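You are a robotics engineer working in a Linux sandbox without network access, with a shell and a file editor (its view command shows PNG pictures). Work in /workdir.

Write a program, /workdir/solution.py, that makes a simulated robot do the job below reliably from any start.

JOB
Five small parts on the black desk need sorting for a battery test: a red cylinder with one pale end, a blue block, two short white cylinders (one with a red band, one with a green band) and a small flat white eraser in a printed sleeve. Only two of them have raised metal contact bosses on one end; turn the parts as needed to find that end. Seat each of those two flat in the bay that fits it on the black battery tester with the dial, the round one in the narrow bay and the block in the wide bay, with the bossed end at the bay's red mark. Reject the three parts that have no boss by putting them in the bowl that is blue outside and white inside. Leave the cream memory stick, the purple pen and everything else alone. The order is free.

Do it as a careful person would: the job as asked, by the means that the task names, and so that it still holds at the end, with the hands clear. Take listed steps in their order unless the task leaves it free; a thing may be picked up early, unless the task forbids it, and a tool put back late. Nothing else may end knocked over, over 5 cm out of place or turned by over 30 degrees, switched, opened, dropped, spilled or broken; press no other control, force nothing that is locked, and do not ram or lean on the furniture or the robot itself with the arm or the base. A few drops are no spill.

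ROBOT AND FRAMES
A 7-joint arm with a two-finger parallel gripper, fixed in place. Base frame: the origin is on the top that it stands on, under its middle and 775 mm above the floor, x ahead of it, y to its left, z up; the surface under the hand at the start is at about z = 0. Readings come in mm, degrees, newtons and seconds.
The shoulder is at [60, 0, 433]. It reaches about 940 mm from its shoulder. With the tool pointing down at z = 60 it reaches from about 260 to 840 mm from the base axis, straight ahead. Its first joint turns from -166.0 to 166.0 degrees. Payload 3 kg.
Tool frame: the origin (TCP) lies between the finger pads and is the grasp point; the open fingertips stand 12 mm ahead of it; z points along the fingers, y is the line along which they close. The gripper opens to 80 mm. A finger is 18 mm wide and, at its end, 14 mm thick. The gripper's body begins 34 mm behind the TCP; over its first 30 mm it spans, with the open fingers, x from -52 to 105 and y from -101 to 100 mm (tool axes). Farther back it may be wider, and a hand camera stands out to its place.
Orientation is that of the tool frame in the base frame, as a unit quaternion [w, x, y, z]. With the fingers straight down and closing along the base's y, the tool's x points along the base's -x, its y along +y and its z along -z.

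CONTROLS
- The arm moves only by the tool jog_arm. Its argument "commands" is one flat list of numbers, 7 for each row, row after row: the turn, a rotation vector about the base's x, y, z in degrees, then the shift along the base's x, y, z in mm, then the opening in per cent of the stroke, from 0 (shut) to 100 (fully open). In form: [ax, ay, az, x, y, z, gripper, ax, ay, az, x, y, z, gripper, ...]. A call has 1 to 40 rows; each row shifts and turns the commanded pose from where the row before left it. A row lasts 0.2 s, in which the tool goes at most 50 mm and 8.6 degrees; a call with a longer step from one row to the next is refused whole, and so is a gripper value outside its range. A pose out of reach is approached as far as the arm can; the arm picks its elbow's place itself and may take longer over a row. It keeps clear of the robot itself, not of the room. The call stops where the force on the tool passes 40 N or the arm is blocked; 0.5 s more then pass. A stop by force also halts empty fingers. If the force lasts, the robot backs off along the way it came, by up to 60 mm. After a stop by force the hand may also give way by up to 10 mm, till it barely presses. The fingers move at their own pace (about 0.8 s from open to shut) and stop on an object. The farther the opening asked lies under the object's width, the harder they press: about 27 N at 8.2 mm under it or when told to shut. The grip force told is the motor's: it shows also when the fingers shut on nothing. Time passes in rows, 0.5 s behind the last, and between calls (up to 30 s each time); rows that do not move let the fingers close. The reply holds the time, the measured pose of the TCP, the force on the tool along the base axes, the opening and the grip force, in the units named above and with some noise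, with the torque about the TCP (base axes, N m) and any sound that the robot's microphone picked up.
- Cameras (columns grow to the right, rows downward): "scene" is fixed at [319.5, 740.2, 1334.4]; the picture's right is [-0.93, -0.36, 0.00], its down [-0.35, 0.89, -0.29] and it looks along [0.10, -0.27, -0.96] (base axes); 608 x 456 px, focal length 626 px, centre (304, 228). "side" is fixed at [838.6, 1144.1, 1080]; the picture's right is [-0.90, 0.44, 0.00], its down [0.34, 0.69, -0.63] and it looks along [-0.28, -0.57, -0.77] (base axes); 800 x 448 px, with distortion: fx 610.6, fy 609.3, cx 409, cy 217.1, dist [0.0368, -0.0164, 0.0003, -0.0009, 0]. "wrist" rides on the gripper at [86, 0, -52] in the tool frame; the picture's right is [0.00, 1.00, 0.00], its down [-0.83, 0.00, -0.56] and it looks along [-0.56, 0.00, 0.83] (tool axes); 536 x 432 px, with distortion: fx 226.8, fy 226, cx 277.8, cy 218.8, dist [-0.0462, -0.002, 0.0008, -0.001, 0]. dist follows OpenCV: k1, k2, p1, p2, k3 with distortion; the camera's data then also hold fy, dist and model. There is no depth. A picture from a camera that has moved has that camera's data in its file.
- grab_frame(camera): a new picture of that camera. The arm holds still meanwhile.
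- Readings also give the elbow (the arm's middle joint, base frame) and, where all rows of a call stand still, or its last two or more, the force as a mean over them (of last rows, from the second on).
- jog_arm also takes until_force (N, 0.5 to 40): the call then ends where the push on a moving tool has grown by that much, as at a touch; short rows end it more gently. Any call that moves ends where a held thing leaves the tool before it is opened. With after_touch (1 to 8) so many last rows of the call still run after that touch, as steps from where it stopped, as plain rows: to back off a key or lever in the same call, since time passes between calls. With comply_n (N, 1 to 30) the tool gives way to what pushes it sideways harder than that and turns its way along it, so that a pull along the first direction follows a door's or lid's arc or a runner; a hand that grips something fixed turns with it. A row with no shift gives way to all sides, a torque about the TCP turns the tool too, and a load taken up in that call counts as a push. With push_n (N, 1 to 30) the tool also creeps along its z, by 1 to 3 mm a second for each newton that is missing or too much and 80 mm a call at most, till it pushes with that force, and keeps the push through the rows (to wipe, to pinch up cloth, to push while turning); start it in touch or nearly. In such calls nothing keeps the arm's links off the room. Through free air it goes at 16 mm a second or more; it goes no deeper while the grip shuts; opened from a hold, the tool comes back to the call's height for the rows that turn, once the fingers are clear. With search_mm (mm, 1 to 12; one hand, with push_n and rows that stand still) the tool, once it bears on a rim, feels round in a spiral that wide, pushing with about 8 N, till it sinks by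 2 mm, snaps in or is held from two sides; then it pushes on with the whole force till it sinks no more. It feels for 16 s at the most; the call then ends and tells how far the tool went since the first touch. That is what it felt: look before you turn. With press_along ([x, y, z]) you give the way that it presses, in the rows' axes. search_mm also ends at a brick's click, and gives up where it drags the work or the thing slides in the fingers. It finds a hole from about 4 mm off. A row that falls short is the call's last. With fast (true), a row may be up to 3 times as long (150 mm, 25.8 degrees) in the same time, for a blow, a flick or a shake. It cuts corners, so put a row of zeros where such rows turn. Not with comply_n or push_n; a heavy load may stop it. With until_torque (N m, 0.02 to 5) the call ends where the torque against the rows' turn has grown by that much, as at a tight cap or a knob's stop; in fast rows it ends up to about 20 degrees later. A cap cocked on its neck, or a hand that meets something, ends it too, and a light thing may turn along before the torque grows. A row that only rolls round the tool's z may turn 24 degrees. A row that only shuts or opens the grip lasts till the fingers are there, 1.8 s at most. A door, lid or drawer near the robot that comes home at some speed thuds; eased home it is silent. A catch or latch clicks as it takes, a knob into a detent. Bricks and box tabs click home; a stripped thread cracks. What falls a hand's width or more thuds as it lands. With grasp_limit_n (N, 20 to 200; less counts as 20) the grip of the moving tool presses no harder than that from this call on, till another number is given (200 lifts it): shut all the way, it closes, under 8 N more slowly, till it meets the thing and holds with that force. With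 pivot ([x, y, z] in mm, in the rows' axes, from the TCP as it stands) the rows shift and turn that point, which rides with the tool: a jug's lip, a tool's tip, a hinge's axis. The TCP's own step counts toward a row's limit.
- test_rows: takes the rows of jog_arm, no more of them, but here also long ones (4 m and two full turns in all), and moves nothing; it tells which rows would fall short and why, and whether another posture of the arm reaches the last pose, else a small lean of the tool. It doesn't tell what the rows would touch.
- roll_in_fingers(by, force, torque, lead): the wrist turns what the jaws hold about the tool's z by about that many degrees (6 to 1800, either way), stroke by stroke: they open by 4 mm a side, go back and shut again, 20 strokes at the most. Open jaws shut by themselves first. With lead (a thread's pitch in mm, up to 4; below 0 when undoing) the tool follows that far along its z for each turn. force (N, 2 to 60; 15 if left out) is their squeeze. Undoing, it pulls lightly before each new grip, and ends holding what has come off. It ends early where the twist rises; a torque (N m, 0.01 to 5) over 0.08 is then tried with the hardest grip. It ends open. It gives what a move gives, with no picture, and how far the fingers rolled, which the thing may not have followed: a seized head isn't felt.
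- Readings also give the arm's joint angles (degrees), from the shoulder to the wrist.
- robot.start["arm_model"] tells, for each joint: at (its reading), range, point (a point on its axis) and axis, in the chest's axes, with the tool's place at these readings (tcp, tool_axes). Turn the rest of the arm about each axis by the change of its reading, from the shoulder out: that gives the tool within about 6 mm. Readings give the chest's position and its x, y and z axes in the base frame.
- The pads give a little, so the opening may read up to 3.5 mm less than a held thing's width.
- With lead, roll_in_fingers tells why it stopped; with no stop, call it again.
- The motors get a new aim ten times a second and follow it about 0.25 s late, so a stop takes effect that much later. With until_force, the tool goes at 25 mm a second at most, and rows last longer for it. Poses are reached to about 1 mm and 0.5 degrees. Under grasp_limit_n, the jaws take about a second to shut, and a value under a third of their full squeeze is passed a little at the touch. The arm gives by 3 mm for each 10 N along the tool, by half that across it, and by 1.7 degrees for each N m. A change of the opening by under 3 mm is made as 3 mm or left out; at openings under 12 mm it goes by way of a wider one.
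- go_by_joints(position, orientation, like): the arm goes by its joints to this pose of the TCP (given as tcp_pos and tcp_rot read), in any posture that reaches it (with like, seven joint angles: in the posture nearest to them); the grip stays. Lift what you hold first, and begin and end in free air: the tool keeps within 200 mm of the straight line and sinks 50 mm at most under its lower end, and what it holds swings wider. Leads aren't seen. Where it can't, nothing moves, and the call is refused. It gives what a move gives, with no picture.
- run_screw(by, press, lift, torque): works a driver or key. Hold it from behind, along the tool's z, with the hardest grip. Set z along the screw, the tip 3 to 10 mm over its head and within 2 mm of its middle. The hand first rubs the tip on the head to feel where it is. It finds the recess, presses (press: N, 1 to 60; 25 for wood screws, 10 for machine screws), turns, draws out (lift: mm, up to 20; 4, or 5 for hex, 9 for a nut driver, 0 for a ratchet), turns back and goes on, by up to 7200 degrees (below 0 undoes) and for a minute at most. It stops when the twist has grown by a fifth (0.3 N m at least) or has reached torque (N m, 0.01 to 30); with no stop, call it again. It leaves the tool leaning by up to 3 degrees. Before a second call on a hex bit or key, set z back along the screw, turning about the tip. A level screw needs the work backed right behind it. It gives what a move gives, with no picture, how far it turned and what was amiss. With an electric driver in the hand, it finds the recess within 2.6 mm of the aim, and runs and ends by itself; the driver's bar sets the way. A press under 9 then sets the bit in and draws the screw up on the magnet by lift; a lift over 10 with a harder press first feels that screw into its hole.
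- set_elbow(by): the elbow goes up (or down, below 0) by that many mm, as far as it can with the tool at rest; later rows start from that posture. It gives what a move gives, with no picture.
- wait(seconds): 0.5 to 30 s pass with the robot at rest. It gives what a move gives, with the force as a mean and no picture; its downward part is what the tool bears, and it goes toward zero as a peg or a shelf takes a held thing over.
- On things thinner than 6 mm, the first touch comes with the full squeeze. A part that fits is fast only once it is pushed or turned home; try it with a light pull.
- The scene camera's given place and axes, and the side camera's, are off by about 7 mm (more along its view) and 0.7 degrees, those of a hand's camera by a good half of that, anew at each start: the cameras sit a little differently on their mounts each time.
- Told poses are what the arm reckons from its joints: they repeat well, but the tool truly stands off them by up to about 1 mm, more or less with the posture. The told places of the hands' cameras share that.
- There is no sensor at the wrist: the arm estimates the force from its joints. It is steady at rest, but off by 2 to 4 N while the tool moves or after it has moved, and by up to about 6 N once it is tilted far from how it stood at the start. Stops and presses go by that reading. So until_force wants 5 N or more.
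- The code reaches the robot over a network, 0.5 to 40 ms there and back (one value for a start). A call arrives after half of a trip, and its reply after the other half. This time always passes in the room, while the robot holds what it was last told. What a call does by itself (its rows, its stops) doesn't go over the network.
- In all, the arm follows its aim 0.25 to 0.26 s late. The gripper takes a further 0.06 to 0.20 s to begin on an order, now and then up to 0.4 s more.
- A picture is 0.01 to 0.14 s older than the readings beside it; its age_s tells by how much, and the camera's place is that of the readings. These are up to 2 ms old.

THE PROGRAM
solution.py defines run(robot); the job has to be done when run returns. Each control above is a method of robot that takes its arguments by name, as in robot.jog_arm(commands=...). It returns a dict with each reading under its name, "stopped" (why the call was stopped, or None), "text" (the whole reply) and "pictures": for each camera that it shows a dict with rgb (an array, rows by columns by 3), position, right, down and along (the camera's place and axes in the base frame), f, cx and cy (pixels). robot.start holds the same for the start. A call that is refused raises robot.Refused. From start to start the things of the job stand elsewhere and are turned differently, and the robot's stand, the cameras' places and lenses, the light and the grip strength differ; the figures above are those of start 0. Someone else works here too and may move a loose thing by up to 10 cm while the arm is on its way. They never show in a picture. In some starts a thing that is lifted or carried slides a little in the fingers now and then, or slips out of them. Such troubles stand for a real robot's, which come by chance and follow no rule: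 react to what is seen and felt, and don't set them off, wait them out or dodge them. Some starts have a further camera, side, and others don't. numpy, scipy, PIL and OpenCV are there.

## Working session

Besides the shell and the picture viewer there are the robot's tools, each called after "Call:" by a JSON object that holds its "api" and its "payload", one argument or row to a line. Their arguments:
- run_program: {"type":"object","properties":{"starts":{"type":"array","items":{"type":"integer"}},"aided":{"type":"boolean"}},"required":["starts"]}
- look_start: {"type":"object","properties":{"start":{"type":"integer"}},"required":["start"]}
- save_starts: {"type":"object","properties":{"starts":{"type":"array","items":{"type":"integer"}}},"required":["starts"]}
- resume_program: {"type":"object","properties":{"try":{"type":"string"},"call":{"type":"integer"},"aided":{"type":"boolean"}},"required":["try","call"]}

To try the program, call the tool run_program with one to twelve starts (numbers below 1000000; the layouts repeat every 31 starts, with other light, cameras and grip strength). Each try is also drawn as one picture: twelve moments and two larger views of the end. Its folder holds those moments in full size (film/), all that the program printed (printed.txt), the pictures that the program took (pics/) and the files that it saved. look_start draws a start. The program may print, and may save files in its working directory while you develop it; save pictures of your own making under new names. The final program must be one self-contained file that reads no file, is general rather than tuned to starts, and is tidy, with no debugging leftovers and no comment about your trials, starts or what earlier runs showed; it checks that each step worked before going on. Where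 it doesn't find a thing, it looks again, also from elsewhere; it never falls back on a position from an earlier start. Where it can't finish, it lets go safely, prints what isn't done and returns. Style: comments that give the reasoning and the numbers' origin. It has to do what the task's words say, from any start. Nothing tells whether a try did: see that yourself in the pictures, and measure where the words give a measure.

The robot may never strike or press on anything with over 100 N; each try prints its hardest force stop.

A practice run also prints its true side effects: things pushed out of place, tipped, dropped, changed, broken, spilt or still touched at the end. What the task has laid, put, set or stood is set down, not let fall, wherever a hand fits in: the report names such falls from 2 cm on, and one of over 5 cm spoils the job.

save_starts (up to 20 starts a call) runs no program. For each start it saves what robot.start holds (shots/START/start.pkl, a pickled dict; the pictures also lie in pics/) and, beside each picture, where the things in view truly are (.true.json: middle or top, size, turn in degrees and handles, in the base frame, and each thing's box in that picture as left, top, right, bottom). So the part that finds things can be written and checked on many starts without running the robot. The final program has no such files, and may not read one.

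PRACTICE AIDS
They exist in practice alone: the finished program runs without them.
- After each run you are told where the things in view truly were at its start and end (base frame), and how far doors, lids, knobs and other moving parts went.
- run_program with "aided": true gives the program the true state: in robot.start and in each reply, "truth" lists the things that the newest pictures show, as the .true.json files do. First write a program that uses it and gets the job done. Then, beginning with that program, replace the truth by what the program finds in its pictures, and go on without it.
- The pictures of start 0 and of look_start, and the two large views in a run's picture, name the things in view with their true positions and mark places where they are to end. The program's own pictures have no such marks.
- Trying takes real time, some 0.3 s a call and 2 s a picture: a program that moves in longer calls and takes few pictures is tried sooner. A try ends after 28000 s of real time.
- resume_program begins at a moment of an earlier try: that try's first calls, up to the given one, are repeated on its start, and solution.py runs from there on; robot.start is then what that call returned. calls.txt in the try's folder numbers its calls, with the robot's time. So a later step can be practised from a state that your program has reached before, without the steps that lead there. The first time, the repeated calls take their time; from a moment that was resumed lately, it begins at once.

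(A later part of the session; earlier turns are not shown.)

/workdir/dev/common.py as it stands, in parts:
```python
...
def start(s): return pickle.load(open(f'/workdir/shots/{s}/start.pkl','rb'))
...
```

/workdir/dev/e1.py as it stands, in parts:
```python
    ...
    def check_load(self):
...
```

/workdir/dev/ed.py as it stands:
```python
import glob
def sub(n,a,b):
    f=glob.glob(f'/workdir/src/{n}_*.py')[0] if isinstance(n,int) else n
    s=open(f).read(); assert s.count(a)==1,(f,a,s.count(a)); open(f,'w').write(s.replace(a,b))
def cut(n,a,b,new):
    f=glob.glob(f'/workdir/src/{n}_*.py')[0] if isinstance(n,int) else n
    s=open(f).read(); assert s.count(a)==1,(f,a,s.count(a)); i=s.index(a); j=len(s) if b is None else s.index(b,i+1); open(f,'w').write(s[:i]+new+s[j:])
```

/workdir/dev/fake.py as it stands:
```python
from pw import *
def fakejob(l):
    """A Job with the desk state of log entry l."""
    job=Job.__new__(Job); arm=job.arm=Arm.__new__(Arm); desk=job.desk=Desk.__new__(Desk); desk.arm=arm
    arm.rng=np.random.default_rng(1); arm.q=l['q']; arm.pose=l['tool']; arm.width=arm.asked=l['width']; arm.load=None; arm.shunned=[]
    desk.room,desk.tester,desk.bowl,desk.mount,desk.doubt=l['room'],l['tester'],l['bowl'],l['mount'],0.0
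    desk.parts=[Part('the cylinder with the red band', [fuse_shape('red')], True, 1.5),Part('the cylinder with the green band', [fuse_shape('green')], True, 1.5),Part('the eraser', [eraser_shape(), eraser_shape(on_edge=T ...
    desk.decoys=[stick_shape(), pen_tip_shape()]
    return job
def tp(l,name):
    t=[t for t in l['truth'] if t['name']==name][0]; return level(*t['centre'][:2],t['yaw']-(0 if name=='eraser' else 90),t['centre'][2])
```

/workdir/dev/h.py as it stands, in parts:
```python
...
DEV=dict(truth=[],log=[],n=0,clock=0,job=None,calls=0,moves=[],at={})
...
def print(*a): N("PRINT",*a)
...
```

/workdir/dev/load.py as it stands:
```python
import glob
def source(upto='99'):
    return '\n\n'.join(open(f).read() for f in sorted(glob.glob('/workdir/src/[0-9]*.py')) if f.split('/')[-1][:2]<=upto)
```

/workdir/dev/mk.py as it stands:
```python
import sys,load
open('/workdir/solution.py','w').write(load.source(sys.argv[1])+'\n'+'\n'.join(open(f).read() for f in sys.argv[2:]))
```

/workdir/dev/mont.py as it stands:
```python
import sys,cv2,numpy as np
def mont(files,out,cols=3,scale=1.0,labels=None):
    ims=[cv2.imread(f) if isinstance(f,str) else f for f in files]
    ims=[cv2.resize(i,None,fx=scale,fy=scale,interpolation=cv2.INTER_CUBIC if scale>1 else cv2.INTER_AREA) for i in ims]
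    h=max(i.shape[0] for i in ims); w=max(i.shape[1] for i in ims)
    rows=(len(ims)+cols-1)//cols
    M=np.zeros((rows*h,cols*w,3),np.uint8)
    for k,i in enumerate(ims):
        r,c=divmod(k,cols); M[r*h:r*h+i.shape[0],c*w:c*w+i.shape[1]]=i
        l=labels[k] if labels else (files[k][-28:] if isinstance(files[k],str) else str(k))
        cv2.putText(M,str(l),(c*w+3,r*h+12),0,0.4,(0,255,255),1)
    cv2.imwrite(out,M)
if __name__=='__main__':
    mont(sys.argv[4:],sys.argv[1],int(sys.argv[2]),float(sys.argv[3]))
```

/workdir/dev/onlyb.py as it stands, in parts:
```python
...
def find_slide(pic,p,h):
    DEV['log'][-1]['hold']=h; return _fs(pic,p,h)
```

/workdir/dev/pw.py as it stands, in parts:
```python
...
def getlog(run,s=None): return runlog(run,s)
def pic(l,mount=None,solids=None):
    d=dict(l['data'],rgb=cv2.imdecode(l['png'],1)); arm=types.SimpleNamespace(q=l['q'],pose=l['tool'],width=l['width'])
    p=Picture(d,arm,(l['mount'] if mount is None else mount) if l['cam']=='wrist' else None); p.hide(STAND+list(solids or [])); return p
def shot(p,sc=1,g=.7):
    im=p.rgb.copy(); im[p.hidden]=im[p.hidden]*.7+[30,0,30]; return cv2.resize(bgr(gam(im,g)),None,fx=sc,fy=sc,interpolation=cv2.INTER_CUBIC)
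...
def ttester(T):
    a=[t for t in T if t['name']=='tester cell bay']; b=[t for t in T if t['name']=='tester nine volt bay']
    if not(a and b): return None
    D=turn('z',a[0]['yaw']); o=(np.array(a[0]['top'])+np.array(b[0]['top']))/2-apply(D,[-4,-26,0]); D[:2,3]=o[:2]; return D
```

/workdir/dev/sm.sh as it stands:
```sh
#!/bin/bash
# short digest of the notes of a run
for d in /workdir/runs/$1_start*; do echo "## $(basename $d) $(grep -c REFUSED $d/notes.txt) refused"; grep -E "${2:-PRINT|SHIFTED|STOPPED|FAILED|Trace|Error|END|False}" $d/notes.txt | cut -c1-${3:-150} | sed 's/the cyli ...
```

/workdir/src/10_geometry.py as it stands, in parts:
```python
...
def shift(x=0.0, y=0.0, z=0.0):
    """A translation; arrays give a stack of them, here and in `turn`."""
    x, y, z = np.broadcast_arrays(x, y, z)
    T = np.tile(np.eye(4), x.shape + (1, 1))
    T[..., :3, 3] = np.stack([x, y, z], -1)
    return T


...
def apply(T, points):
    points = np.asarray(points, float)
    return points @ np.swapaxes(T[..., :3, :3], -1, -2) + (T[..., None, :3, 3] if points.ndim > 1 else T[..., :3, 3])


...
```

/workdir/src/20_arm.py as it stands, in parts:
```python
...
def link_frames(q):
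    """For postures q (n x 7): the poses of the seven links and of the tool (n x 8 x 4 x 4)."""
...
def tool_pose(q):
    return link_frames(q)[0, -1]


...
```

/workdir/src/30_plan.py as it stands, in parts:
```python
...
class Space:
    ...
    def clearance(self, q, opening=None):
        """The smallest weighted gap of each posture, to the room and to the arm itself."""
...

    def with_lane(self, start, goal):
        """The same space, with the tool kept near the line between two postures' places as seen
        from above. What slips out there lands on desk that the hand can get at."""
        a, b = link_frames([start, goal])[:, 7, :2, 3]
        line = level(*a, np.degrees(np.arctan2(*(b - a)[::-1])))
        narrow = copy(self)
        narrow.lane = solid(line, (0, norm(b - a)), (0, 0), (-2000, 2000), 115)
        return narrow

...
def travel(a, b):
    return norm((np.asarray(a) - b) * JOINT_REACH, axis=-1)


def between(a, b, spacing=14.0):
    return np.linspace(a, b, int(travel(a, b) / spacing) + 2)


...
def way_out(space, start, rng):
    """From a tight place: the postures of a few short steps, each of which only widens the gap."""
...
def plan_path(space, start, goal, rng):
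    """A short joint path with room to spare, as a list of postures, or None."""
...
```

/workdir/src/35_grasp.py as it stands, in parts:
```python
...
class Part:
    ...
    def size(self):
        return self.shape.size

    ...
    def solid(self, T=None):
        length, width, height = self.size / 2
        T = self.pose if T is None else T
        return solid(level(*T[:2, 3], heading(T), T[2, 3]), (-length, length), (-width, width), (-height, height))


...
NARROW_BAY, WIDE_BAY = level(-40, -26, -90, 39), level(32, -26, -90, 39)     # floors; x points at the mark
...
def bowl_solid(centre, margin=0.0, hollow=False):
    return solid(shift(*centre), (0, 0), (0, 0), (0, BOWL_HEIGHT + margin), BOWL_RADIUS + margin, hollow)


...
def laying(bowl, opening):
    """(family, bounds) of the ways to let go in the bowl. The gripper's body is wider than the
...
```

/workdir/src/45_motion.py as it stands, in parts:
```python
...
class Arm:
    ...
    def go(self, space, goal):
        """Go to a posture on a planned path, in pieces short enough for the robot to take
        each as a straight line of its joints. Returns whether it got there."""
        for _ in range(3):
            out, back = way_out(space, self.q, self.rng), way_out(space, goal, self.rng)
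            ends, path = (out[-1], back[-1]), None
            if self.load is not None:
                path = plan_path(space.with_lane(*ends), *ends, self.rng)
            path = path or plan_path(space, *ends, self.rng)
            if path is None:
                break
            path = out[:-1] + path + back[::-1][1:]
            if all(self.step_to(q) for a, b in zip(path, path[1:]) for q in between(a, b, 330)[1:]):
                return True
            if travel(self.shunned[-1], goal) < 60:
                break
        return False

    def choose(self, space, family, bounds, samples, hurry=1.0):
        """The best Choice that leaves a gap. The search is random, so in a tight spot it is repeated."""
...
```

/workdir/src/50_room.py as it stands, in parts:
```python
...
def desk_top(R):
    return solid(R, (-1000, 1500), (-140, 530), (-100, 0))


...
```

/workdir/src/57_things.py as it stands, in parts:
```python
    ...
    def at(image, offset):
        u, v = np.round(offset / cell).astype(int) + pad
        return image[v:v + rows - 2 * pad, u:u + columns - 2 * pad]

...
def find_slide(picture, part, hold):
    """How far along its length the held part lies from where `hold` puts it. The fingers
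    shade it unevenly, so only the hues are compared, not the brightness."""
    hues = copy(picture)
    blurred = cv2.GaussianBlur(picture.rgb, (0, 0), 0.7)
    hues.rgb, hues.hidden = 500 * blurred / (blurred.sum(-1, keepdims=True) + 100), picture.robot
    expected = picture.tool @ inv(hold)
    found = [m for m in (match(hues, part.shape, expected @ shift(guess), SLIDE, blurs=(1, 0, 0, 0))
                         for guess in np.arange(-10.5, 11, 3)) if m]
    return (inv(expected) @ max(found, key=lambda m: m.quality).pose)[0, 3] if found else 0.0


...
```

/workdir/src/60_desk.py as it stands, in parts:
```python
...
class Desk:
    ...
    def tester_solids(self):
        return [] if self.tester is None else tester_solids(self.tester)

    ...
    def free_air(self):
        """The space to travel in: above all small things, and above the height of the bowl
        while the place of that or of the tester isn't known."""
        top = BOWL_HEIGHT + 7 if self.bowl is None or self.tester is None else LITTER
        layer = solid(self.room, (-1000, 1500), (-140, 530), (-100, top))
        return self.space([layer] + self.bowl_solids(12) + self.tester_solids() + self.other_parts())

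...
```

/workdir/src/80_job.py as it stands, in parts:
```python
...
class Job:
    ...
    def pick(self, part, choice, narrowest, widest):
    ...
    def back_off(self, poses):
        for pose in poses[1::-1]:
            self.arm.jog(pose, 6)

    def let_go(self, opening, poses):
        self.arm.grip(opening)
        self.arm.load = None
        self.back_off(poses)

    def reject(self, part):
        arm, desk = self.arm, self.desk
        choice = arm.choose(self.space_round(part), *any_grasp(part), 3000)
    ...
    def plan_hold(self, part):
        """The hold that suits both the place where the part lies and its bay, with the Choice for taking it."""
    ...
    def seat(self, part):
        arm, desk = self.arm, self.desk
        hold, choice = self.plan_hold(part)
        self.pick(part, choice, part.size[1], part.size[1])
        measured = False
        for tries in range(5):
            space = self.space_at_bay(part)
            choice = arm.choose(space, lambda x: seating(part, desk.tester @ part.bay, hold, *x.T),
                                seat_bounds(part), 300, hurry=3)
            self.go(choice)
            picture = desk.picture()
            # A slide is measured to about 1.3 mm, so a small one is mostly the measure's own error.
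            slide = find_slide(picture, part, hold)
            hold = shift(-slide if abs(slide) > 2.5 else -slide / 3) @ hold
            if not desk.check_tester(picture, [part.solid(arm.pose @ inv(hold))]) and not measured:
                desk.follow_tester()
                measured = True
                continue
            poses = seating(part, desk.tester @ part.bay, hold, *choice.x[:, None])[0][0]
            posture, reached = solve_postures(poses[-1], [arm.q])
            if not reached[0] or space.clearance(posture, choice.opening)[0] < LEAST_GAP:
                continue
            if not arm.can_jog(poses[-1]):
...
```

```bash
cd /workdir/dev; cat > e10.py <<'E'
from ed import *
sub(57,"for guess in np.arange(-10.5, 11, 3)) if m]","for guess in (-4.5, -1.5, 1.5, 4.5)) if m]")
sub(57,'''    """How far along its length the held part lies from where `hold` puts it. The fingers
    shade it unevenly, so only the hues are compared, not the brightness."""''','''    """How far along its length the held part lies from where `hold` puts it. The fingers
    shade it unevenly, so only the hues are compared, not the brightness. The search ends at
    about 6 mm, since further off glare on the part can pass for its print."""''')
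sub(80,'''        hold, choice = self.plan_hold(part)
        self.pick(part, choice, part.size[1], part.size[1])
        measured = False
''','''        planned, choice = self.plan_hold(part)
        self.pick(part, choice, part.size[1], part.size[1])
        hold, measured = planned, False
        nudges = [0, -3, 3, -6, 6]      # after each stop on a contact tab the next is tried; a bay's play is 4 mm
''')
sub(80,'''            slide = find_slide(picture, part, hold)
            hold = shift(-slide if abs(slide) > 2.5 else -slide / 3) @ hold
''','''            slide = find_slide(picture, part, planned)
            slide = (slide if abs(slide) > 2.5 else slide / 3) + nudges[0] * np.copysign(1, slide)
            hold = shift(-slide) @ planned
''')
sub(80,'''                return
            self.back_off(poses)
            arm.check_load()
''','''                return
            if missing > 5:
                nudges.pop(0)
            self.back_off(poses)
            arm.check_load()
''')
E
python3 e10.py; cat pw.py | head -30; cat > t34.py <<'E'
from fake import *
import glob,json,time
seen={}
for f in glob.glob('/workdir/shots/*/start.pkl'):
    s=int(f.split('/')[-2])
    if s%31 in seen: continue
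    tr=[]
    for j in glob.glob(f[:-9]+'pics/*.true.json'):
        d=json.load(open(j)); tr+=d if isinstance(d,list) else d.get('things',d.get('truth',[]))
    D=ttester(tr); e=[t for t in tr if t['name']=='eraser']
    if D is not None and e: seen[s%31]=(apply(inv(D),e[0]['centre'])[:2].round(),inv(D)[:2,3].round())
print(' | '.join('%d %s b%s'%(k,*v) for k,v in sorted(seen.items())))
E
python3 t34.py
```

```text
from common import *
import load,time,sys,types; exec(load.source('80'))
np.set_printoptions(suppress=True,linewidth=200,precision=2)
def getlog(run,s=None): return runlog(run,s)
def pic(l,mount=None,solids=None):
    d=dict(l['data'],rgb=cv2.imdecode(l['png'],1)); arm=types.SimpleNamespace(q=l['q'],pose=l['tool'],width=l['width'])
    p=Picture(d,arm,(l['mount'] if mount is None else mount) if l['cam']=='wrist' else None); p.hide(STAND+list(solids or [])); return p
def shot(p,sc=1,g=.7):
    im=p.rgb.copy(); im[p.hidden]=im[p.hidden]*.7+[30,0,30]; return cv2.resize(bgr(gam(im,g)),None,fx=sc,fy=sc,interpolation=cv2.INTER_CUBIC)
def draw(im,p,shape,pose,sc=1,col=(0,255,255)):
    uv=p.project(apply(pose,shape.corners)); facing=((apply(inv(pose),p.place)-shape.anchors)*shape.normals).sum(1)>0
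    for (k,sl),f in zip(shape.faces,facing):
        if f:
            for x in (uv[sl]+.5)*sc-.5: cv2.circle(im,tuple(np.round(x).astype(int)),1,col,-1)
    return im
def crop(im,p,at,half,sc=1):
    c=(p.project(at)+.5)*sc-.5; return cv2.getRectSubPix(im,(2*half,2*half),tuple(map(float,c)))
def ttester(T):
    a=[t for t in T if t['name']=='tester cell bay']; b=[t for t in T if t['name']=='tester nine volt bay']
    if not(a and b): return None
    D=turn('z',a[0]['yaw']); o=(np.array(a[0]['top'])+np.array(b[0]['top']))/2-apply(D,[-4,-26,0]); D[:2,3]=o[:2]; return D
0 [ 26. 221.] b[580. -20.] | 1 [-26. 165.] b[280. -20.] | 2 [  6. 225.] b[280. -20.] | 3 [-91. 332.] b[280. -20.] | 4 [-183.  342.] b[280. -20.] | 5 [-92. 327.] b[280. -20.] | 6 [-183.  339.] b[280. -20.] | 7 [ -7. 344.] b[280. -20.] | 8 [-145.  388.] b[280. -20.] | 9 [-128.  185.] b[280. -20.] | 10 [-47. 125.] b[280. -20.] | 11 [ 45. 138.] b[280. -20.] | 12 [-17. 286.] b[280. -20.] | 13 [-161.  400.] b[280. -20.] | 14 [ 30. 140.] b[280. -20.] | 15 [-114.  -54.] b[280. -20.] | 16 [ 48. 198.] b[280. -20.] | 17 [-224.  199.] b[280. -20.] | 18 [-162.  308.] b[280. -20.] | 19 [-70. 319.] b[280. -20.] | 20 [-119.  316.] b[280. -20.] | 21 [-326.   76.] b[280. -20.] | 22 [-295.   83.] b[280. -20.] | 23 [-44. 202.] b[280. -20.] | 24 [-97. -27.] b[280. -20.] | 25 [-46. 175.] b[280. -20.] | 26 [-170.  374.] b[280. -20.] | 27 [-85. 139.] b[280. -20.] | 28 [-19. 282.] b[280. -20.] | 29 [-56. 197.] b[280. -20.] | 30 [-184.  350.] b[280. -20.]
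```

```bash
cd /workdir/dev; cat > t35.py <<'E'
from fake import *
def carry(run,s):
    G=getlog(run,s); M=[m for m in G['moves'] if m['k']!='refused']
    i=[k for k,m in enumerate(M) if m['load'] is not None and m['k']=='go_by_joints' and any(l['part']=='the eraser' and l['call']<m['call'] for l in G['log'])][0]
    l=[l for l in G['log'] if l['call']<M[i]['call']][-1]
    job=fakejob(l); job.arm.q=M[i]['q0']; job.arm.pose=tool_pose(job.arm.q); job.arm.load=M[i]['load']; job.arm.width=M[i]['w']
    return job
def bowl_choice(job):
    desk,arm=job.desk,job.arm
    space = desk.space([bowl_solid(desk.bowl, hollow=True)] + desk.tester_solids(), [desk_top(desk.room)])
    return arm.choose(space, *laying(desk.bowl, arm.width + 10), 600, hurry=3)
def describe(job,path):
    if not path: return 'none'
    W=np.concatenate([between(a,b) for a,b in zip(path,path[1:])]); P=apply(inv(job.desk.room),link_frames(W)[:,7,:3,3])
    return 'travel %.0f tcp %.0f x %.0f..%.0f y %.0f..%.0f z %.0f'%(sum(travel(a,b) for a,b in zip(path,path[1:])),norm(np.diff(P,axis=0),axis=1).sum(),P[:,0].min(),P[:,0].max(),P[:,1].min(),P[:,1].max(),P[:,2].max())
if __name__=='__main__':
  for a in sys.argv[1:]:
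    run,s=a.split(':'); job=carry(run,int(s)); arm=job.arm
    c=bowl_choice(job); sp=job.desk.free_air()
    out,back=way_out(sp,arm.q,arm.rng),way_out(sp,c.posture,arm.rng); ends=(out[-1],back[-1])
    print(a,'q',arm.q.round(),'->',c.posture.round(),'gaps',sp.clearance(out).round(),apply(inv(job.desk.room),link_frames(ends)[:,7,:3,3]).round().tolist())
    for w in (115,200,300):
        n=sp.with_lane(*ends); n.lane=np.array(n.lane); n.lane[9]=w
        t=time.time(); p=plan_path(n,*ends,arm.rng); print('   lane',w,describe(job,p),'%.0fs'%(time.time()-t),flush=True)
E
sed -n '/^def solid/,/^def cast/p' ../src/10_geometry.py; nproc; for s in 307 338 369 400 322; do OMP_NUM_THREADS=1 python3 t35.py 047:$s > /tmp/o$s.txt 2>&1 & done; wait; cat /tmp/o{307,338,369,400,322}.txt
```

```text
2
047:307 q [-51.  55.  39. 122. 150. -19. 109.] -> [ 17.  45.  32. 117. -46.  32.  88.] gaps [ 7. 10.] [[-16.0, 303.0, 40.0], [-331.0, -54.0, 132.0]]
   lane 115 none 0s
   lane 200 none 0s
   lane 300 none 0s
047:338 q [ -29.   36.   16.  140.   47.   28. -156.] -> [  21.   43.   28.  117.  -40.   30. -152.] gaps [13.] [[-11.0, 303.0, 50.0], [-321.0, -60.0, 124.0]]
   lane 115 none 0s
   lane 200 none 0s
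   lane 300 none 0s
047:369 q [-50.  54.  38. 122. 152. -19. 114.] -> [ 18.  44.  30. 117. -42.  31.  79.] gaps [8.] [[-2.0, 298.0, 50.0], [-319.0, -59.0, 125.0]]
   lane 115 none 0s
   lane 200 none 0s
   lane 300 none 0s
047:400 q [ -31.   36.   18.  141.   49.   27. -156.] -> [  16.   46.   33.  116.  -47.   32. -185.] gaps [ 3. 37.] [[-36.0, 355.0, 83.0], [-387.0, -62.0, 161.0]]
   lane 115 none 0s
   lane 200 none 0s
   lane 300 none 0s
047:322 q [ 132.  -73. -130.  100.  -43.   93.   33.] -> [ 92.  47. -38. 117.  53.  35.   6.] gaps [ 4. 18.] [[-48.0, 327.0, 50.0], [-355.0, 24.0, 139.0]]
   lane 115 none 0s
   lane 200 none 0s
   lane 300 none 0s
```

```bash
cd /workdir/dev; grep -n -A22 "^def solid" ../src/10_geometry.py | head -40; sed -i 's/n.lane\[9\]=w/n.lane[8]=n.lane[9]=w/' t35.py;  python3 - <<'E'
from fake import *
print(solid(np.eye(4),(0,100),(0,0),(-2000,2000),115))
E
```

```text
(np.float64(50.0), np.float64(0.0), np.float64(0.0), np.float64(1.0), np.float64(0.0), np.float64(50.0), np.float64(0.0), np.float64(2000.0), 115, False)
```

```bash
cd /workdir/dev; sed -i 's/n.lane=np.array(n.lane); n.lane\[8\]=n.lane\[9\]=w/n.lane=n.lane[:8]+(w,False)/' t35.py; (for s in 307 338 369; do OMP_NUM_THREADS=1 python3 t35.py 047:$s; done > /tmp/o1.txt 2>&1 &  for s in 400 322 384; do OMP_NUM_THREADS=1 python3 t35.py 047:$s; done > /tmp/o2.txt 2>&1; wait); cat /tmp/o1.txt /tmp/o2.txt
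```

```text
047:307 q [-51.  55.  39. 122. 150. -19. 109.] -> [ 17.  45.  32. 117. -46.  32.  88.] gaps [ 7. 10.] [[-16.0, 303.0, 40.0], [-331.0, -54.0, 132.0]]
   lane 115 none 26s
   lane 200 travel 2200 tcp 1528 x -331..-16 y -54..417 z 606 11s
   lane 300 travel 1658 tcp 1429 x -350..-16 y -54..390 z 562 12s
047:338 q [ -29.   36.   16.  140.   47.   28. -156.] -> [  21.   43.   28.  117.  -40.   30. -152.] gaps [13.] [[-11.0, 303.0, 50.0], [-321.0, -60.0, 124.0]]
   lane 115 travel 1914 tcp 1474 x -321..-11 y -60..376 z 575 12s
   lane 200 travel 2306 tcp 1740 x -321..1 y -95..450 z 631 16s
   lane 300 travel 1619 tcp 1458 x -321..-11 y -97..372 z 545 9s
047:369 q [-50.  54.  38. 122. 152. -19. 114.] -> [ 18.  44.  30. 117. -42.  31.  79.] gaps [8.] [[-2.0, 298.0, 50.0], [-319.0, -59.0, 125.0]]
   lane 115 travel 2565 tcp 1427 x -319..-2 y -59..387 z 561 34s
   lane 200 travel 2181 tcp 1625 x -319..1 y -59..438 z 569 12s
   lane 300 travel 1867 tcp 1553 x -330..-2 y -59..407 z 606 9s
047:400 q [ -31.   36.   18.  141.   49.   27. -156.] -> [  16.   46.   33.  116.  -47.   32. -185.] gaps [ 3. 37.] [[-36.0, 355.0, 83.0], [-387.0, -62.0, 161.0]]
   lane 115 travel 1891 tcp 1530 x -387..-25 y -62..385 z 610 11s
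   lane 200 travel 1971 tcp 1836 x -387..-26 y -62..415 z 633 9s
   lane 300 travel 1356 tcp 1690 x -403..-36 y -84..387 z 583 8s
047:322 q [ 132.  -73. -130.  100.  -43.   93.   33.] -> [ 92.  47. -38. 117.  53.  35.   6.] gaps [ 4. 18.] [[-48.0, 327.0, 50.0], [-355.0, 24.0, 139.0]]
   lane 115 travel 1512 tcp 1225 x -355..-30 y 24..376 z 557 15s
   lane 200 travel 1546 tcp 1198 x -355..-10 y 24..388 z 551 11s
   lane 300 travel 1605 tcp 1306 x -398..18 y 24..372 z 563 10s
047:384 q [-45.  71.  47. 100. -40.  91.  32.] -> [ 18.  44.  32. 117. -44.  31.  73.] gaps [ 6. 21.] [[-26.0, 325.0, 71.0], [-324.0, -57.0, 134.0]]
   lane 115 travel 1579 tcp 1412 x -324..-26 y -57..388 z 656 14s
   lane 200 travel 1485 tcp 1381 x -345..-26 y -57..407 z 574 18s
   lane 300 travel 1378 tcp 1511 x -381..55 y -57..405 z 603 10s
```

```bash
cd /workdir/dev; cat > e11.py <<'E'
from ed import *
sub(30,"def with_lane(self, start, goal):","def with_lane(self, start, goal, reach):")
sub(30,'''with the tool kept near the line between two postures' places as seen
        from above. What slips out there lands on desk that the hand can get at."""''','''with the tool kept within `reach` of the line between two postures' places
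        as seen from above. What slips out there lands on desk that the hand can get at."""''')
sub(30,"(-2000, 2000), 115)","(-2000, 2000), reach)")
sub(45,'''            if self.load is not None:
                path = plan_path(space.with_lane(*ends), *ends, self.rng)
''','''            for reach in () if self.load is None else (115, 200, 300):      # the hand is 200 mm wide
                path = path or plan_path(space.with_lane(*ends, reach), *ends, self.rng)
''')
E
python3 e11.py; cat > injs.py <<'E'
_js=Job.sort
def js(s):
    for p in s.desk.parts: p.done=p.bay is None
    _js(s)
Job.sort=js
_fs=find_slide
def find_slide(pic,p,h):
    return _fs(pic,p,h)+(5 if p.round==(DEV['D'][0,3]>250) else -5)
E
python3 mk.py 99 h.py injs.py
```

```text
(no output)
```

Call:
{"api": "run_program", "payload": {
  "starts": [403,402],
  "aided": true
}}

```text
start 403: the program ran to its end; ended at 268 s after 144 calls; force stops 0; side effects: none; picture: runs/052_start403/film.png
truly, at the start (base frame, mm): aa cell middle [526.0, 565.0, 7.0], turned 25.0 degrees; tester cell bay top [434.0, 443.0, 37.0], turned -135.0 degrees; nine volt battery middle [566.0, 464.0, 9.0], turned 65.0 degrees; tester nine volt bay top [383.0, 392.0, 37.0], turned -135.0 degrees; cartridge fuse middle [595.0, 537.0, 5.0], turned -135.0 degrees; cereal bowl middle [629.0, 658.0, 34.0], turned -135.0 degrees; cartridge fuse middle [442.0, 553.0, 5.0], turned -115.0 degrees; eraser middle [562.0, 221.0, 4.0], turned -99.0 degrees; battery tester button middle [427.0, 325.0, 38.0], slid to -0.0 (shut 0.0, open 3.0); battery tester middle [424.0, 396.0, 23.0], turned -135.0 degrees
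truly, at the end (base frame, mm): aa cell middle [435.0, 442.0, 46.0], turned -135.0 degrees; tester cell bay top [434.0, 443.0, 37.0], turned -135.0 degrees; nine volt battery middle [380.0, 394.0, 48.0], turned -135.0 degrees; tester nine volt bay top [383.0, 392.0, 37.0], turned -135.0 degrees; cartridge fuse middle [595.0, 537.0, 5.0], turned -135.0 degrees; cereal bowl middle [629.0, 658.0, 34.0], turned -135.0 degrees; cartridge fuse middle [442.0, 553.0, 5.0], turned -115.0 degrees; eraser middle [562.0, 221.0, 4.0], turned -99.0 degrees; battery tester middle [424.0, 396.0, 23.0], turned -135.0 degrees; battery tester button middle [427.0, 325.0, 38.0], slid to -0.0 (shut 0.0, open 3.0); pen middle [653.0, 460.0, 5.0], turned -129.0 degrees; sticky note middle [641.0, 274.0, 69.0], turned -135.0 degrees; sticky note middle [696.0, 330.0, 70.0], turned -135.0 degrees; white charging cord middle [733.0, 459.0, 2.0]; sticky note middle [764.0, 397.0, 62.0], turned -135.0 degrees; pocket camera middle [456.0, 194.0, 21.0], turned -129.0 degrees
truly, parts that move: battery tester button slides from 0 (shut) to 3 (open) mm: -0 at the start, -0 to -0 on the way, -0 at the end; right desk drawer slides from 0 (shut) to 312 (open) mm: 0 at the start, 0 to 0 on the way, 0 at the end; camera record button slides from 0 (shut) to 3 (open) mm: -0 at the start, -0 to -0 on the way, -0 at the end; battery tester needle turns from 0 (shut) to 76 (open) degrees: -0 at the start, -0 to -0 on the way, -0 at the end; middle desk drawer slides from 0 (shut) to 312 (open) mm: 0 at the start, 0 to 0 on the way, 0 at the end

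start 402: the program ran to its end; ended at 856 s after 471 calls; force stops 1, the hardest at 40 N; side effects: none; picture: runs/052_start402/film.png
truly, at the start (base frame, mm): aa cell middle [314.0, 353.0, 7.0], turned 25.0 degrees; tester cell bay top [222.0, 231.0, 37.0], turned -135.0 degrees; nine volt battery middle [354.0, 252.0, 9.0], turned 65.0 degrees; tester nine volt bay top [171.0, 180.0, 37.0], turned -135.0 degrees; cartridge fuse middle [382.0, 325.0, 5.0], turned -135.0 degrees; cereal bowl middle [417.0, 446.0, 34.0], turned -135.0 degrees; cartridge fuse middle [230.0, 340.0, 5.0], turned -115.0 degrees; eraser middle [590.0, 67.0, 4.0], turned 102.0 degrees; computer power button middle [390.0, 6.0, 239.0], slid to -0.0 (shut 0.0, open 3.0); sticky note middle [484.0, 118.0, 70.0], turned -135.0 degrees; sticky note middle [428.0, 62.0, 69.0], turned -135.0 degrees; pen middle [441.0, 248.0, 5.0], turned -129.0 degrees; sticky note middle [552.0, 185.0, 62.0], turned -135.0 degrees; battery tester middle [212.0, 184.0, 23.0], turned -135.0 degrees; battery tester button middle [215.0, 113.0, 38.0], slid to -0.0 (shut 0.0, open 3.0); white charging cord middle [521.0, 247.0, 2.0]
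truly, at the end (base frame, mm): aa cell middle [216.0, 236.0, 50.0], turned -130.0 degrees; tester cell bay top [222.0, 230.0, 37.0], turned -135.0 degrees; nine volt battery middle [171.0, 177.0, 48.0], turned -136.0 degrees; tester nine volt bay top [171.0, 178.0, 37.0], turned -135.0 degrees; cartridge fuse middle [382.0, 325.0, 5.0], turned -135.0 degrees; cereal bowl middle [417.0, 446.0, 34.0], turned -135.0 degrees; cartridge fuse middle [230.0, 340.0, 5.0], turned -115.0 degrees; eraser middle [590.0, 67.0, 4.0], turned 102.0 degrees; headphones middle [624.0, 497.0, 44.0], turned 177.0 degrees; pen middle [441.0, 248.0, 5.0], turned -129.0 degrees; middle desk drawer middle [463.0, 409.0, -89.0], slid to 0.0 (shut 0.0, open 312.0); white charging cord middle [521.0, 247.0, 2.0]; sticky note middle [552.0, 185.0, 62.0], turned -135.0 degrees; sticky note middle [672.0, 306.0, 62.0], turned -135.0 degrees; battery tester middle [212.0, 183.0, 23.0], turned -135.0 degrees; sticky note middle [484.0, 118.0, 70.0], turned -135.0 degrees
truly, parts that move: computer power button slides from 0 (shut) to 3 (open) mm: -0 at the start, -0 to -0 on the way, -0 at the end; battery tester button slides from 0 (shut) to 3 (open) mm: -0 at the start, -0 to -0 on the way, -0 at the end; camera record button slides from 0 (shut) to 3 (open) mm: -0 at the start, -0 to -0 on the way, -0 at the end; battery tester needle turns from 0 (shut) to 76 (open) degrees: -0 at the start, -0 to -0 on the way, -0 at the end; right desk drawer slides from 0 (shut) to 312 (open) mm: 0 at the start, 0 to 0 on the way, 0 at the end; middle desk drawer slides from 0 (shut) to 312 (open) mm: 0 at the start, 0 to 0 on the way, 0 at the end
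```

```bash
cd /workdir/dev; ./sm.sh 052 "=====|find_slide|missing|PRINT|is_seated|Error|pick" 130
```

```text
## 052_start402 0 refused
[17|24s] ===== the red cylinder
[28|72s] pick x [-26.9  -0.5] gap 25 width 12.6
[31|82s] find_slide #12 1.7 -> err [-0.2 -0.8 -0.3] -3deg tilt 81
[41|94s] is_seated False ends [ 2.7 -1.   1.8  2.1 -1.2  9.1] true (([ 3.5, -0.8, 10. ]), 4, 81, [37.0, 62.0])
[41|94s] ===== the red cylinder
[45|99s] is_seated False ends [ 2.6 -1.3  1.7  2.  -1.3  8.9] true (([ 3.5, -0.8, 10. ]), 4, 81, [37.0, 62.0])
[54|122s] pick x [3.5 0.8] gap 40 width 12.6
[56|125s] find_slide #18 -0.2 -> err [-1.4  0.1  1.2] 2deg tilt 91
[60|129s] jog missing 1.6
[67|137s] is_seated False ends [ 5.  -1.8  1.9  4.4 -1.7  9.5] true (([ 5.7, -1.5, 11. ]), 4, 81, [37.0, 63.0])
[67|137s] ===== the red cylinder
[71|143s] is_seated False ends [ 5.  -1.6  1.9  4.4 -1.6  9.3] true (([ 5.7, -1.5, 11. ]), 4, 81, [37.0, 63.0])
[79|160s] pick x [-0.8  0.1] gap 28 width 12.6
[81|163s] find_slide #24 -0.4 -> err [-0.9 -0.2  1.8] -1deg tilt 88
[85|167s] jog missing 3.3
[89|171s] find_slide #25 -1.6 -> err [-1.7 -0.1  0.8] -5deg tilt 79
[93|176s] jog missing 2.1
[100|183s] is_seated False ends [ 5.9 -0.6  1.8  5.3 -0.4  9.7] true (([ 7.1, -0.1, 11. ]), 5, 81, [37.0, 63.0])
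[100|183s] ===== the blue block
[111|221s] pick x [ 2.1 -1.4] gap 25 width 24.9
[116|237s] find_slide #30 -1.8 -> err [ 0.1 -0.   0. ] -0deg tilt 90
[120|241s] jog missing 4.4
[124|249s] find_slide #31 -1.8 -> err [-0.1 -0.9  0.2] -0deg tilt 90
[128|253s] jog missing 4.4
[132|260s] find_slide #32 -1.6 -> err [ 0.   0.6 -0.3] 0deg tilt 90
[136|264s] jog missing 4.4
[141|274s] find_slide #33 -1.5 -> err [ 0.1 -0.2 -0.1] -0deg tilt 90
[145|278s] jog missing 4.3
[149|287s] find_slide #34 -1.8 -> err [ 0.2  0.  -0. ] -0deg tilt 90
[153|291s] jog missing 4.4
[155|293s] jog missing 1.3
[160|300s] is_seated False ends [-1.9 -2.1  8.  -2.5  1.4  1.2] true (([-4.2,  0.1, 12. ]), 5, 100, [38.0, 63.0])
[160|300s] ===== the blue block
[164|306s] is_seated False ends [-1.9 -2.3  8.1 -2.6  1.5  0.7] true (([-4.2,  0.1, 12. ]), 5, 100, [38.0, 63.0])
[172|345s] jog missing 18.6
[172|345s]  the blue block: it slipped out of the fingers.
[172|345s] ===== the blue block
[178|370s] is_seated False ends [-1.5 -9.8  9.1 -3.8  2.7  1.6] true (([-4.2, -2.8, 12. ]), 17, 100, [38.0, 64.0])
[187|404s]  the blue block: the fingers did not close on it squarely.
[187|404s] ===== the red cylinder
[191|409s] is_seated False ends [ 5.8 -0.8  1.9  5.2 -0.7  9.6] true (([ 7.4, -0.4, 11. ]), 5, 81, [37.0, 63.0])
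[199|427s] pick x [0.9 0.5] gap 34 width 12.3
[201|430s] find_slide #47 0.8 -> err [-1.6  0.   2.4] 1deg tilt 91
[205|434s] jog missing 3.1
[209|438s] find_slide #48 -1.2 -> err [-2.1 -0.3  0.4] -6deg tilt 78
[213|443s] jog missing 2.6
[220|452s] is_seated False ends [ 6.3 -1.2  1.6  5.7 -1.1  9.7] true (([ 8.1, -1.1, 11. ]), 5, 81, [37.0, 63.0])
[220|452s] ===== the red cylinder
[224|457s] is_seated False ends [ 6.5 -1.2  1.9  5.8 -1.2  9.9] true (([ 8.1, -1.1, 11. ]), 5, 81, [37.0, 63.0])
[232|475s] pick x [-1.1 -0.1] gap 29 width 12.6
[234|478s] find_slide #54 -0.1 -> err [-1.1 -0.4  2.3] -0deg tilt 91
[238|482s] jog missing 2.7
[242|487s] find_slide #55 -1.8 -> err [-1.4 -0.4  0.2] -4deg tilt 78
[244|488s] jog missing 1.3
[246|491s] jog missing 2.3
[253|500s] is_seated False ends [ 6.6 -1.5  1.9  6.  -1.1  9.9] true (([ 8.1, -1.1, 11. ]), 5, 81, [37.0, 63.0])
[253|500s] ===== the red cylinder
[257|506s] is_seated False ends [ 6.5 -1.5  1.3  5.8 -1.2  9.9] true (([ 8.1, -1.1, 11. ]), 5, 81, [37.0, 63.0])
[265|525s] pick x [-0.8  0.1] gap 30 width 12.6
[267|528s] find_slide #61 0.0 -> err [-1.5 -0.5  2.2] -1deg tilt 90
[271|532s] jog missing 3.0
[275|536s] find_slide #62 -1.7 -> err [-1.1  0.1 -0.2] -5deg tilt 79
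[279|541s] jog missing 2.3
[286|549s] is_seated False ends [ 6.4 -0.8  1.8  5.7 -0.9  9.5] true (([ 7.4, -0.4, 11. ]), 5, 81, [37.0, 63.0])
[286|549s] ===== the blue block
[302|592s] is_seated False ends [  3.6 -36.1  -0.1  -0.3 -18.4   6.4] true (([  2.5, -25. ,  10. ]), 24, 83, [34.0, 63.0])
[310|631s] pick x [0.  7.1] gap 10 width 25.2
[313|640s] find_slide #73 1.8 -> err [-0.5 -1.7  2.1] -1deg tilt 91
[317|643s] jog missing 7.6
[321|648s] find_slide #74 2.5 -> err [ 1.3 -2.4  3.1] -1deg tilt 93
[325|652s] jog missing 5.2
[330|662s] find_slide #75 2.4 -> err [ 0.2 -1.1  3.2] -1deg tilt 96
[334|666s] jog missing 5.8
[338|670s] find_slide #76 2.2 -> err [ 0.4 -1.   2.2] 1deg tilt 98
[341|674s] jog missing 1.3
[349|686s] is_seated True ends [-0.9  1.2  1.2 -0.9 -0.   0.4] true (([-1.1,  1.1,  9. ]), -1, 90, [39.0, 56.0])
[349|686s] ===== the red cylinder
[353|693s] is_seated False ends [ 6.4 -0.8  2.4  5.8 -1.   9.9] true (([ 7.4, -0.4, 11. ]), 5, 81, [37.0, 63.0])
[361|710s] pick x [-1.5 -0.2] gap 26 width 12.3
[363|713s] find_slide #82 -0.3 -> err [-1.  -0.7  2.1] -2deg tilt 90
[367|717s] jog missing 3.6
[371|721s] find_slide #83 -1.8 -> err [-1.4 -0.5  1. ] -5deg tilt 79
[375|726s] jog missing 3.2
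[379|730s] find_slide #84 -1.3 -> err [-1.2 -0.6  1. ] -4deg tilt 81
[383|734s] jog missing 3.2
[390|743s] is_seated False ends [ 5.5 -0.8  1.8  4.8 -0.9  9.7] true (([ 7.4, -0.4, 11. ]), 5, 81, [37.0, 63.0])
[390|743s] ===== the red cylinder
[394|749s] is_seated False ends [ 5.7 -1.   1.9  5.  -0.9  9.9] true (([ 7.4, -0.4, 11. ]), 5, 81, [37.0, 63.0])
[402|764s] pick x [0.1 0.2] gap 32 width 12.3
[404|767s] find_slide #90 0.1 -> err [-1.1 -0.2  2.2] 0deg tilt 91
[408|771s] jog missing 3.7
[412|775s] find_slide #91 -1.4 -> err [-1.3 -0.5  0.4] -5deg tilt 79
[416|779s] jog missing 3.0
[420|783s] find_slide #92 -1.3 -> err [-1.  -0.4  0.8] -5deg tilt 81
[424|787s] jog missing 2.6
[431|795s] is_seated False ends [ 5.7 -0.8  1.9  5.1 -0.9  9.6] true (([ 7.4, -0.4, 11. ]), 5, 81, [37.0, 63.0])
[431|795s] ===== the red cylinder
[435|801s] is_seated False ends [ 5.5 -0.6  2.   4.9 -0.7  9.3] true (([ 7.4, -0.4, 11. ]), 5, 81, [37.0, 63.0])
[443|818s] pick x [0.3 0.3] gap 32 width 12.6
[445|821s] find_slide #98 0.3 -> err [-1.3  0.5  2.5] -0deg tilt 90
[449|825s] jog missing 2.6
[453|829s] find_slide #99 -2.0 -> err [-2.   0.1 -0.3] -5deg tilt 78
[457|834s] jog missing 1.9
[464|842s] is_seated False ends [ 7.2 -1.1  2.1  6.5 -1.  10.2] true (([ 8.8, -0.4, 11. ]), 5, 81, [37.0, 63.0])
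[464|842s] ===== the blue block
[468|849s] is_seated True ends [-0.8  1.5  1.5 -0.8  0.2  0.8] true (([-1.1,  1.1,  9. ]), -1, 90, [39.0, 56.0])
[471|856s] PRINT Not done: the red cylinder is not known to be in its bay.
## 052_start403 0 refused
[17|27s] ===== the red cylinder
[28|80s] pick x [-25.9   3.7] gap 26 width 12.7
[32|92s] find_slide #12 1.0 -> err [ 3.3  0.6 -0.5] -0deg tilt 90
[35|96s] jog missing 2.3
[39|100s] find_slide #13 1.2 -> err [ 3.3 -0.1 -0.7] -0deg tilt 98
[42|103s] jog missing 2.2
[49|111s] is_seated False ends [-4.7 -1.4  8.  -5.3 -2.4  0.2] true (([-5.7, -1.5, 11. ]), -1, 99, [39.0, 60.0])
[49|111s] ===== the red cylinder
[53|118s] is_seated False ends [-4.7 -1.4  8.6 -5.4 -2.4  0.9] true (([-5.7, -1.5, 11. ]), -1, 99, [39.0, 60.0])
[61|136s] pick x [1.6 0.4] gap 40 width 12.7
[63|138s] find_slide #19 -1.1 -> err [2.5 0.2 1.6] 1deg tilt 89
[66|141s] jog missing 3.7
[67|142s] jog missing 3.2
[68|143s] jog missing 1.4
[70|145s] find_slide #20 -3.4 -> err [0.6 0.  0.1] -0deg tilt 97
[73|148s] jog missing 2.1
[80|158s] is_seated True ends [-1.9 -0.2  1.3 -1.9 -0.7  1.4] true (([-1.4, -0.1,  7. ]), 0, 90, [39.0, 53.0])
[80|158s] ===== the blue block
[91|184s] pick x [1.5 0.3] gap 25 width 25.4
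[95|196s] find_slide #25 -0.1 -> err [3.1 0.7 2.1] 1deg tilt 89
[99|200s] jog missing 2.1
[103|204s] find_slide #26 -0.1 -> err [3.  0.7 2.6] 1deg tilt 89
[107|209s] jog missing 2.2
[114|219s] is_seated False ends [ 4.4 -0.1  0.4  4.4  0.   0.7] true (([4.2, 0.1, 9. ]), 0, 90, [39.0, 56.0])
[114|219s] ===== the blue block
[118|225s] is_seated False ends [ 4.1 -0.2  1.1  4.1  0.1  1.1] true (([4.2, 0.1, 9. ]), 0, 90, [39.0, 56.0])
[126|242s] pick x [ 1.2 -2.7] gap 40 width 25.4
[128|244s] find_slide #32 1.0 -> err [3.3 0.1 0.8] -0deg tilt 90
[138|256s] is_seated True ends [ 3.7  0.2  0.7  3.7 -0.3  0.7] true (([3.5, 0.8, 9. ]), 0, 90, [39.0, 56.0])
[138|256s] ===== the red cylinder
[142|262s] is_seated True ends [-2.6  0.2  1.7 -2.6 -0.3  1.7] true (([-1.4, -0.1,  7. ]), 0, 90, [39.0, 53.0])
```

```bash
cd /workdir/dev; grep -E "^\[(1[5-9][0-9])\|" ../runs/052_start402/notes.txt | cut -c1-170 | head -34; cat > t36.py <<'E'
from fake import *
G=getlog('052',402); D=ttester(G['start']['truth'])
for m in G['moves']:
    if m['k']!='refused' and 165<=m['call']<=173:
        T=inv(D@WIDE_BAY)@tool_pose(m['q']); e=[t for t in m['truth'] if t['name']=='nine volt battery']
        print(m['call'],m['k'],'w %.1f'%m['w'],T[:3,3].round(1),'z',T[:3,2].round(2),'y',T[:3,1].round(2),(apply(inv(D@WIDE_BAY),e[0]['centre']).round(1),e[0]['yaw'],e[0]['tilt']) if e else '')
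ims=[shot(pic(l),1) for l in G['log'] if 155<=l['call']<=178]
from mont import mont
mont([i[20:330,90:470] for i in ims[:8]],'o.png',4,0.9,[l['call'] for l in G['log'] if 155<=l['call']<=178])
E
python3 t36.py
```

```text
[152|290s] STOPPED jog_arm stopped in row 4: the force on the tool  [0.9, -2.4, -1.3] [186.2, 172.5, 70.7]
[153|291s] STOPPED jog_arm stopped in row 3: the force on the tool  [0.4, -2.3, 0.3] [186.3, 172.5, 70.7]
[153|291s] jog missing 4.4
[155|293s] jog missing 1.3
[158|297s] fit_marks #35 3/3 [-0.2  0. ] 0.5deg
[160|300s] fit_marks #36 3/3 [-0.7  0.2] 0.4deg
[160|300s] measure_on_tester True err [ 1.6 -1.1  1.1] -1deg tilt 100
[160|300s] is_seated False ends [-1.9 -2.1  8.  -2.5  1.4  1.2] true (array([-4.2,  0.1, 12. ]), 5, 100, [38.0, 63.0])
[160|300s] ===== the blue block
[162|303s] fit_marks #37 3/3 [0.3 0.1] 0.5deg
[164|306s] fit_marks #38 3/3 [0.1 0.1] 0.3deg
[164|306s] measure_on_tester True err [ 1.7 -0.4  0.9] -0deg tilt 100
[164|306s] is_seated False ends [-1.9 -2.3  8.1 -2.6  1.5  0.7] true (array([-4.2,  0.1, 12. ]), 5, 100, [38.0, 63.0])
[167|339s] drift #39 moved 0.2 unseen 0 err [ 1.7 -0.6  0.9] 0deg tilt 100
[172|345s] STOPPED jog_arm stopped in row 2: the held thing left th [0.4, -3.1, -2.9] [180.0, 172.3, 84.9]
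[172|345s] jog missing 18.6
[172|345s] PRINT Trouble with the blue block: it slipped out of the fingers.
[172|345s] ===== the blue block
[174|348s] scan #40 cylinder:1.82@-41,-34,46 block:1.80@29,-23,47 red:1.84@-220,20,5 green:1.83@-123,-99,5
[176|367s] fit_marks #41 3/3 [0.  0.4] 0.5deg
[178|370s] fit_marks #42 3/3 [-0.8  0.2] 0.3deg
[178|370s] measure_on_tester True err [ 0.8 -1.7  1.8] -1deg tilt 100
[178|370s] is_seated False ends [-1.5 -9.8  9.1 -3.8  2.7  1.6] true (array([-4.2, -2.8, 12. ]), 17, 100, [38.0, 64.0])
[181|396s] drift #43 moved 0.7 unseen 0 err [ 0.8 -1.   1.8] 1deg tilt 100
[185|402s] STOPPED jog_arm stopped in row 7: the force on the tool  [0.8, -3.1, -0.7] [185.2, 178.4, 73.8]
[187|404s] PRINT Trouble with the blue block: the fingers did not close on it squarely.
[187|404s] ===== the red cylinder
[189|406s] fit_marks #44 3/3 [-0.2 -0.2] 0.6deg
[191|409s] fit_marks #45 3/3 [-0.2  0.2] 0.6deg
[191|409s] measure_on_tester True err [-1.8 -0.   1.7] -4deg tilt 81
[191|409s] is_seated False ends [ 5.8 -0.8  1.9  5.2 -0.7  9.6] true (array([ 7.4, -0.4, 11. ]), 5, 81, [37.0, 63.0])
[194|421s] drift #46 moved 0.5 unseen 0 err [-1.8 -0.6  1.7] -4deg tilt 81
[199|427s] pick x [0.9 0.5] gap 34 width 12.3
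165 go_by_joints w 31.9 [-12.3  -1.   64. ] z [ 0.27  0.15 -0.95] y [ 0.36 -0.93 -0.04] (array([-4.2,  0.1, 12. ]), -130.0, 100)
166 jog_arm w 45.1 [-11.7  -1.6  64.3] z [ 0.27  0.15 -0.95] y [ 0.36 -0.93 -0.05] (array([-4.2,  0.1, 12. ]), -130.0, 100)
169 jog_arm w 45.1 [-11.7  -2.3  48.9] z [ 0.27  0.15 -0.95] y [ 0.36 -0.93 -0.04] (array([-4.2,  0.1, 12. ]), -130.0, 100)
170 jog_arm w 45.1 [-11.9  -2.1  32.6] z [ 0.27  0.15 -0.95] y [ 0.36 -0.93 -0.04] (array([-4.2,  0.1, 12. ]), -130.0, 100)
171 jog_arm w 25.8 [-12.1  -4.4  34.3] z [ 0.28  0.14 -0.95] y [ 0.36 -0.93 -0.03] (array([-3.5, -2.1, 12. ]), -124.0, 98)
172 jog_arm w 0.0 [-11.9  -1.   45.8] z [ 0.27  0.15 -0.95] y [ 0.36 -0.93 -0.05] (array([-4.2, -2.8, 12. ]), -118.0, 100)
173 go_by_joints w 0.0 [-78.3 -77.4 121.1] z [ 0.4   0.25 -0.88] y [ 0.71 -0.69  0.12] (array([-4.2, -2.8, 12. ]), -118.0, 100)
```

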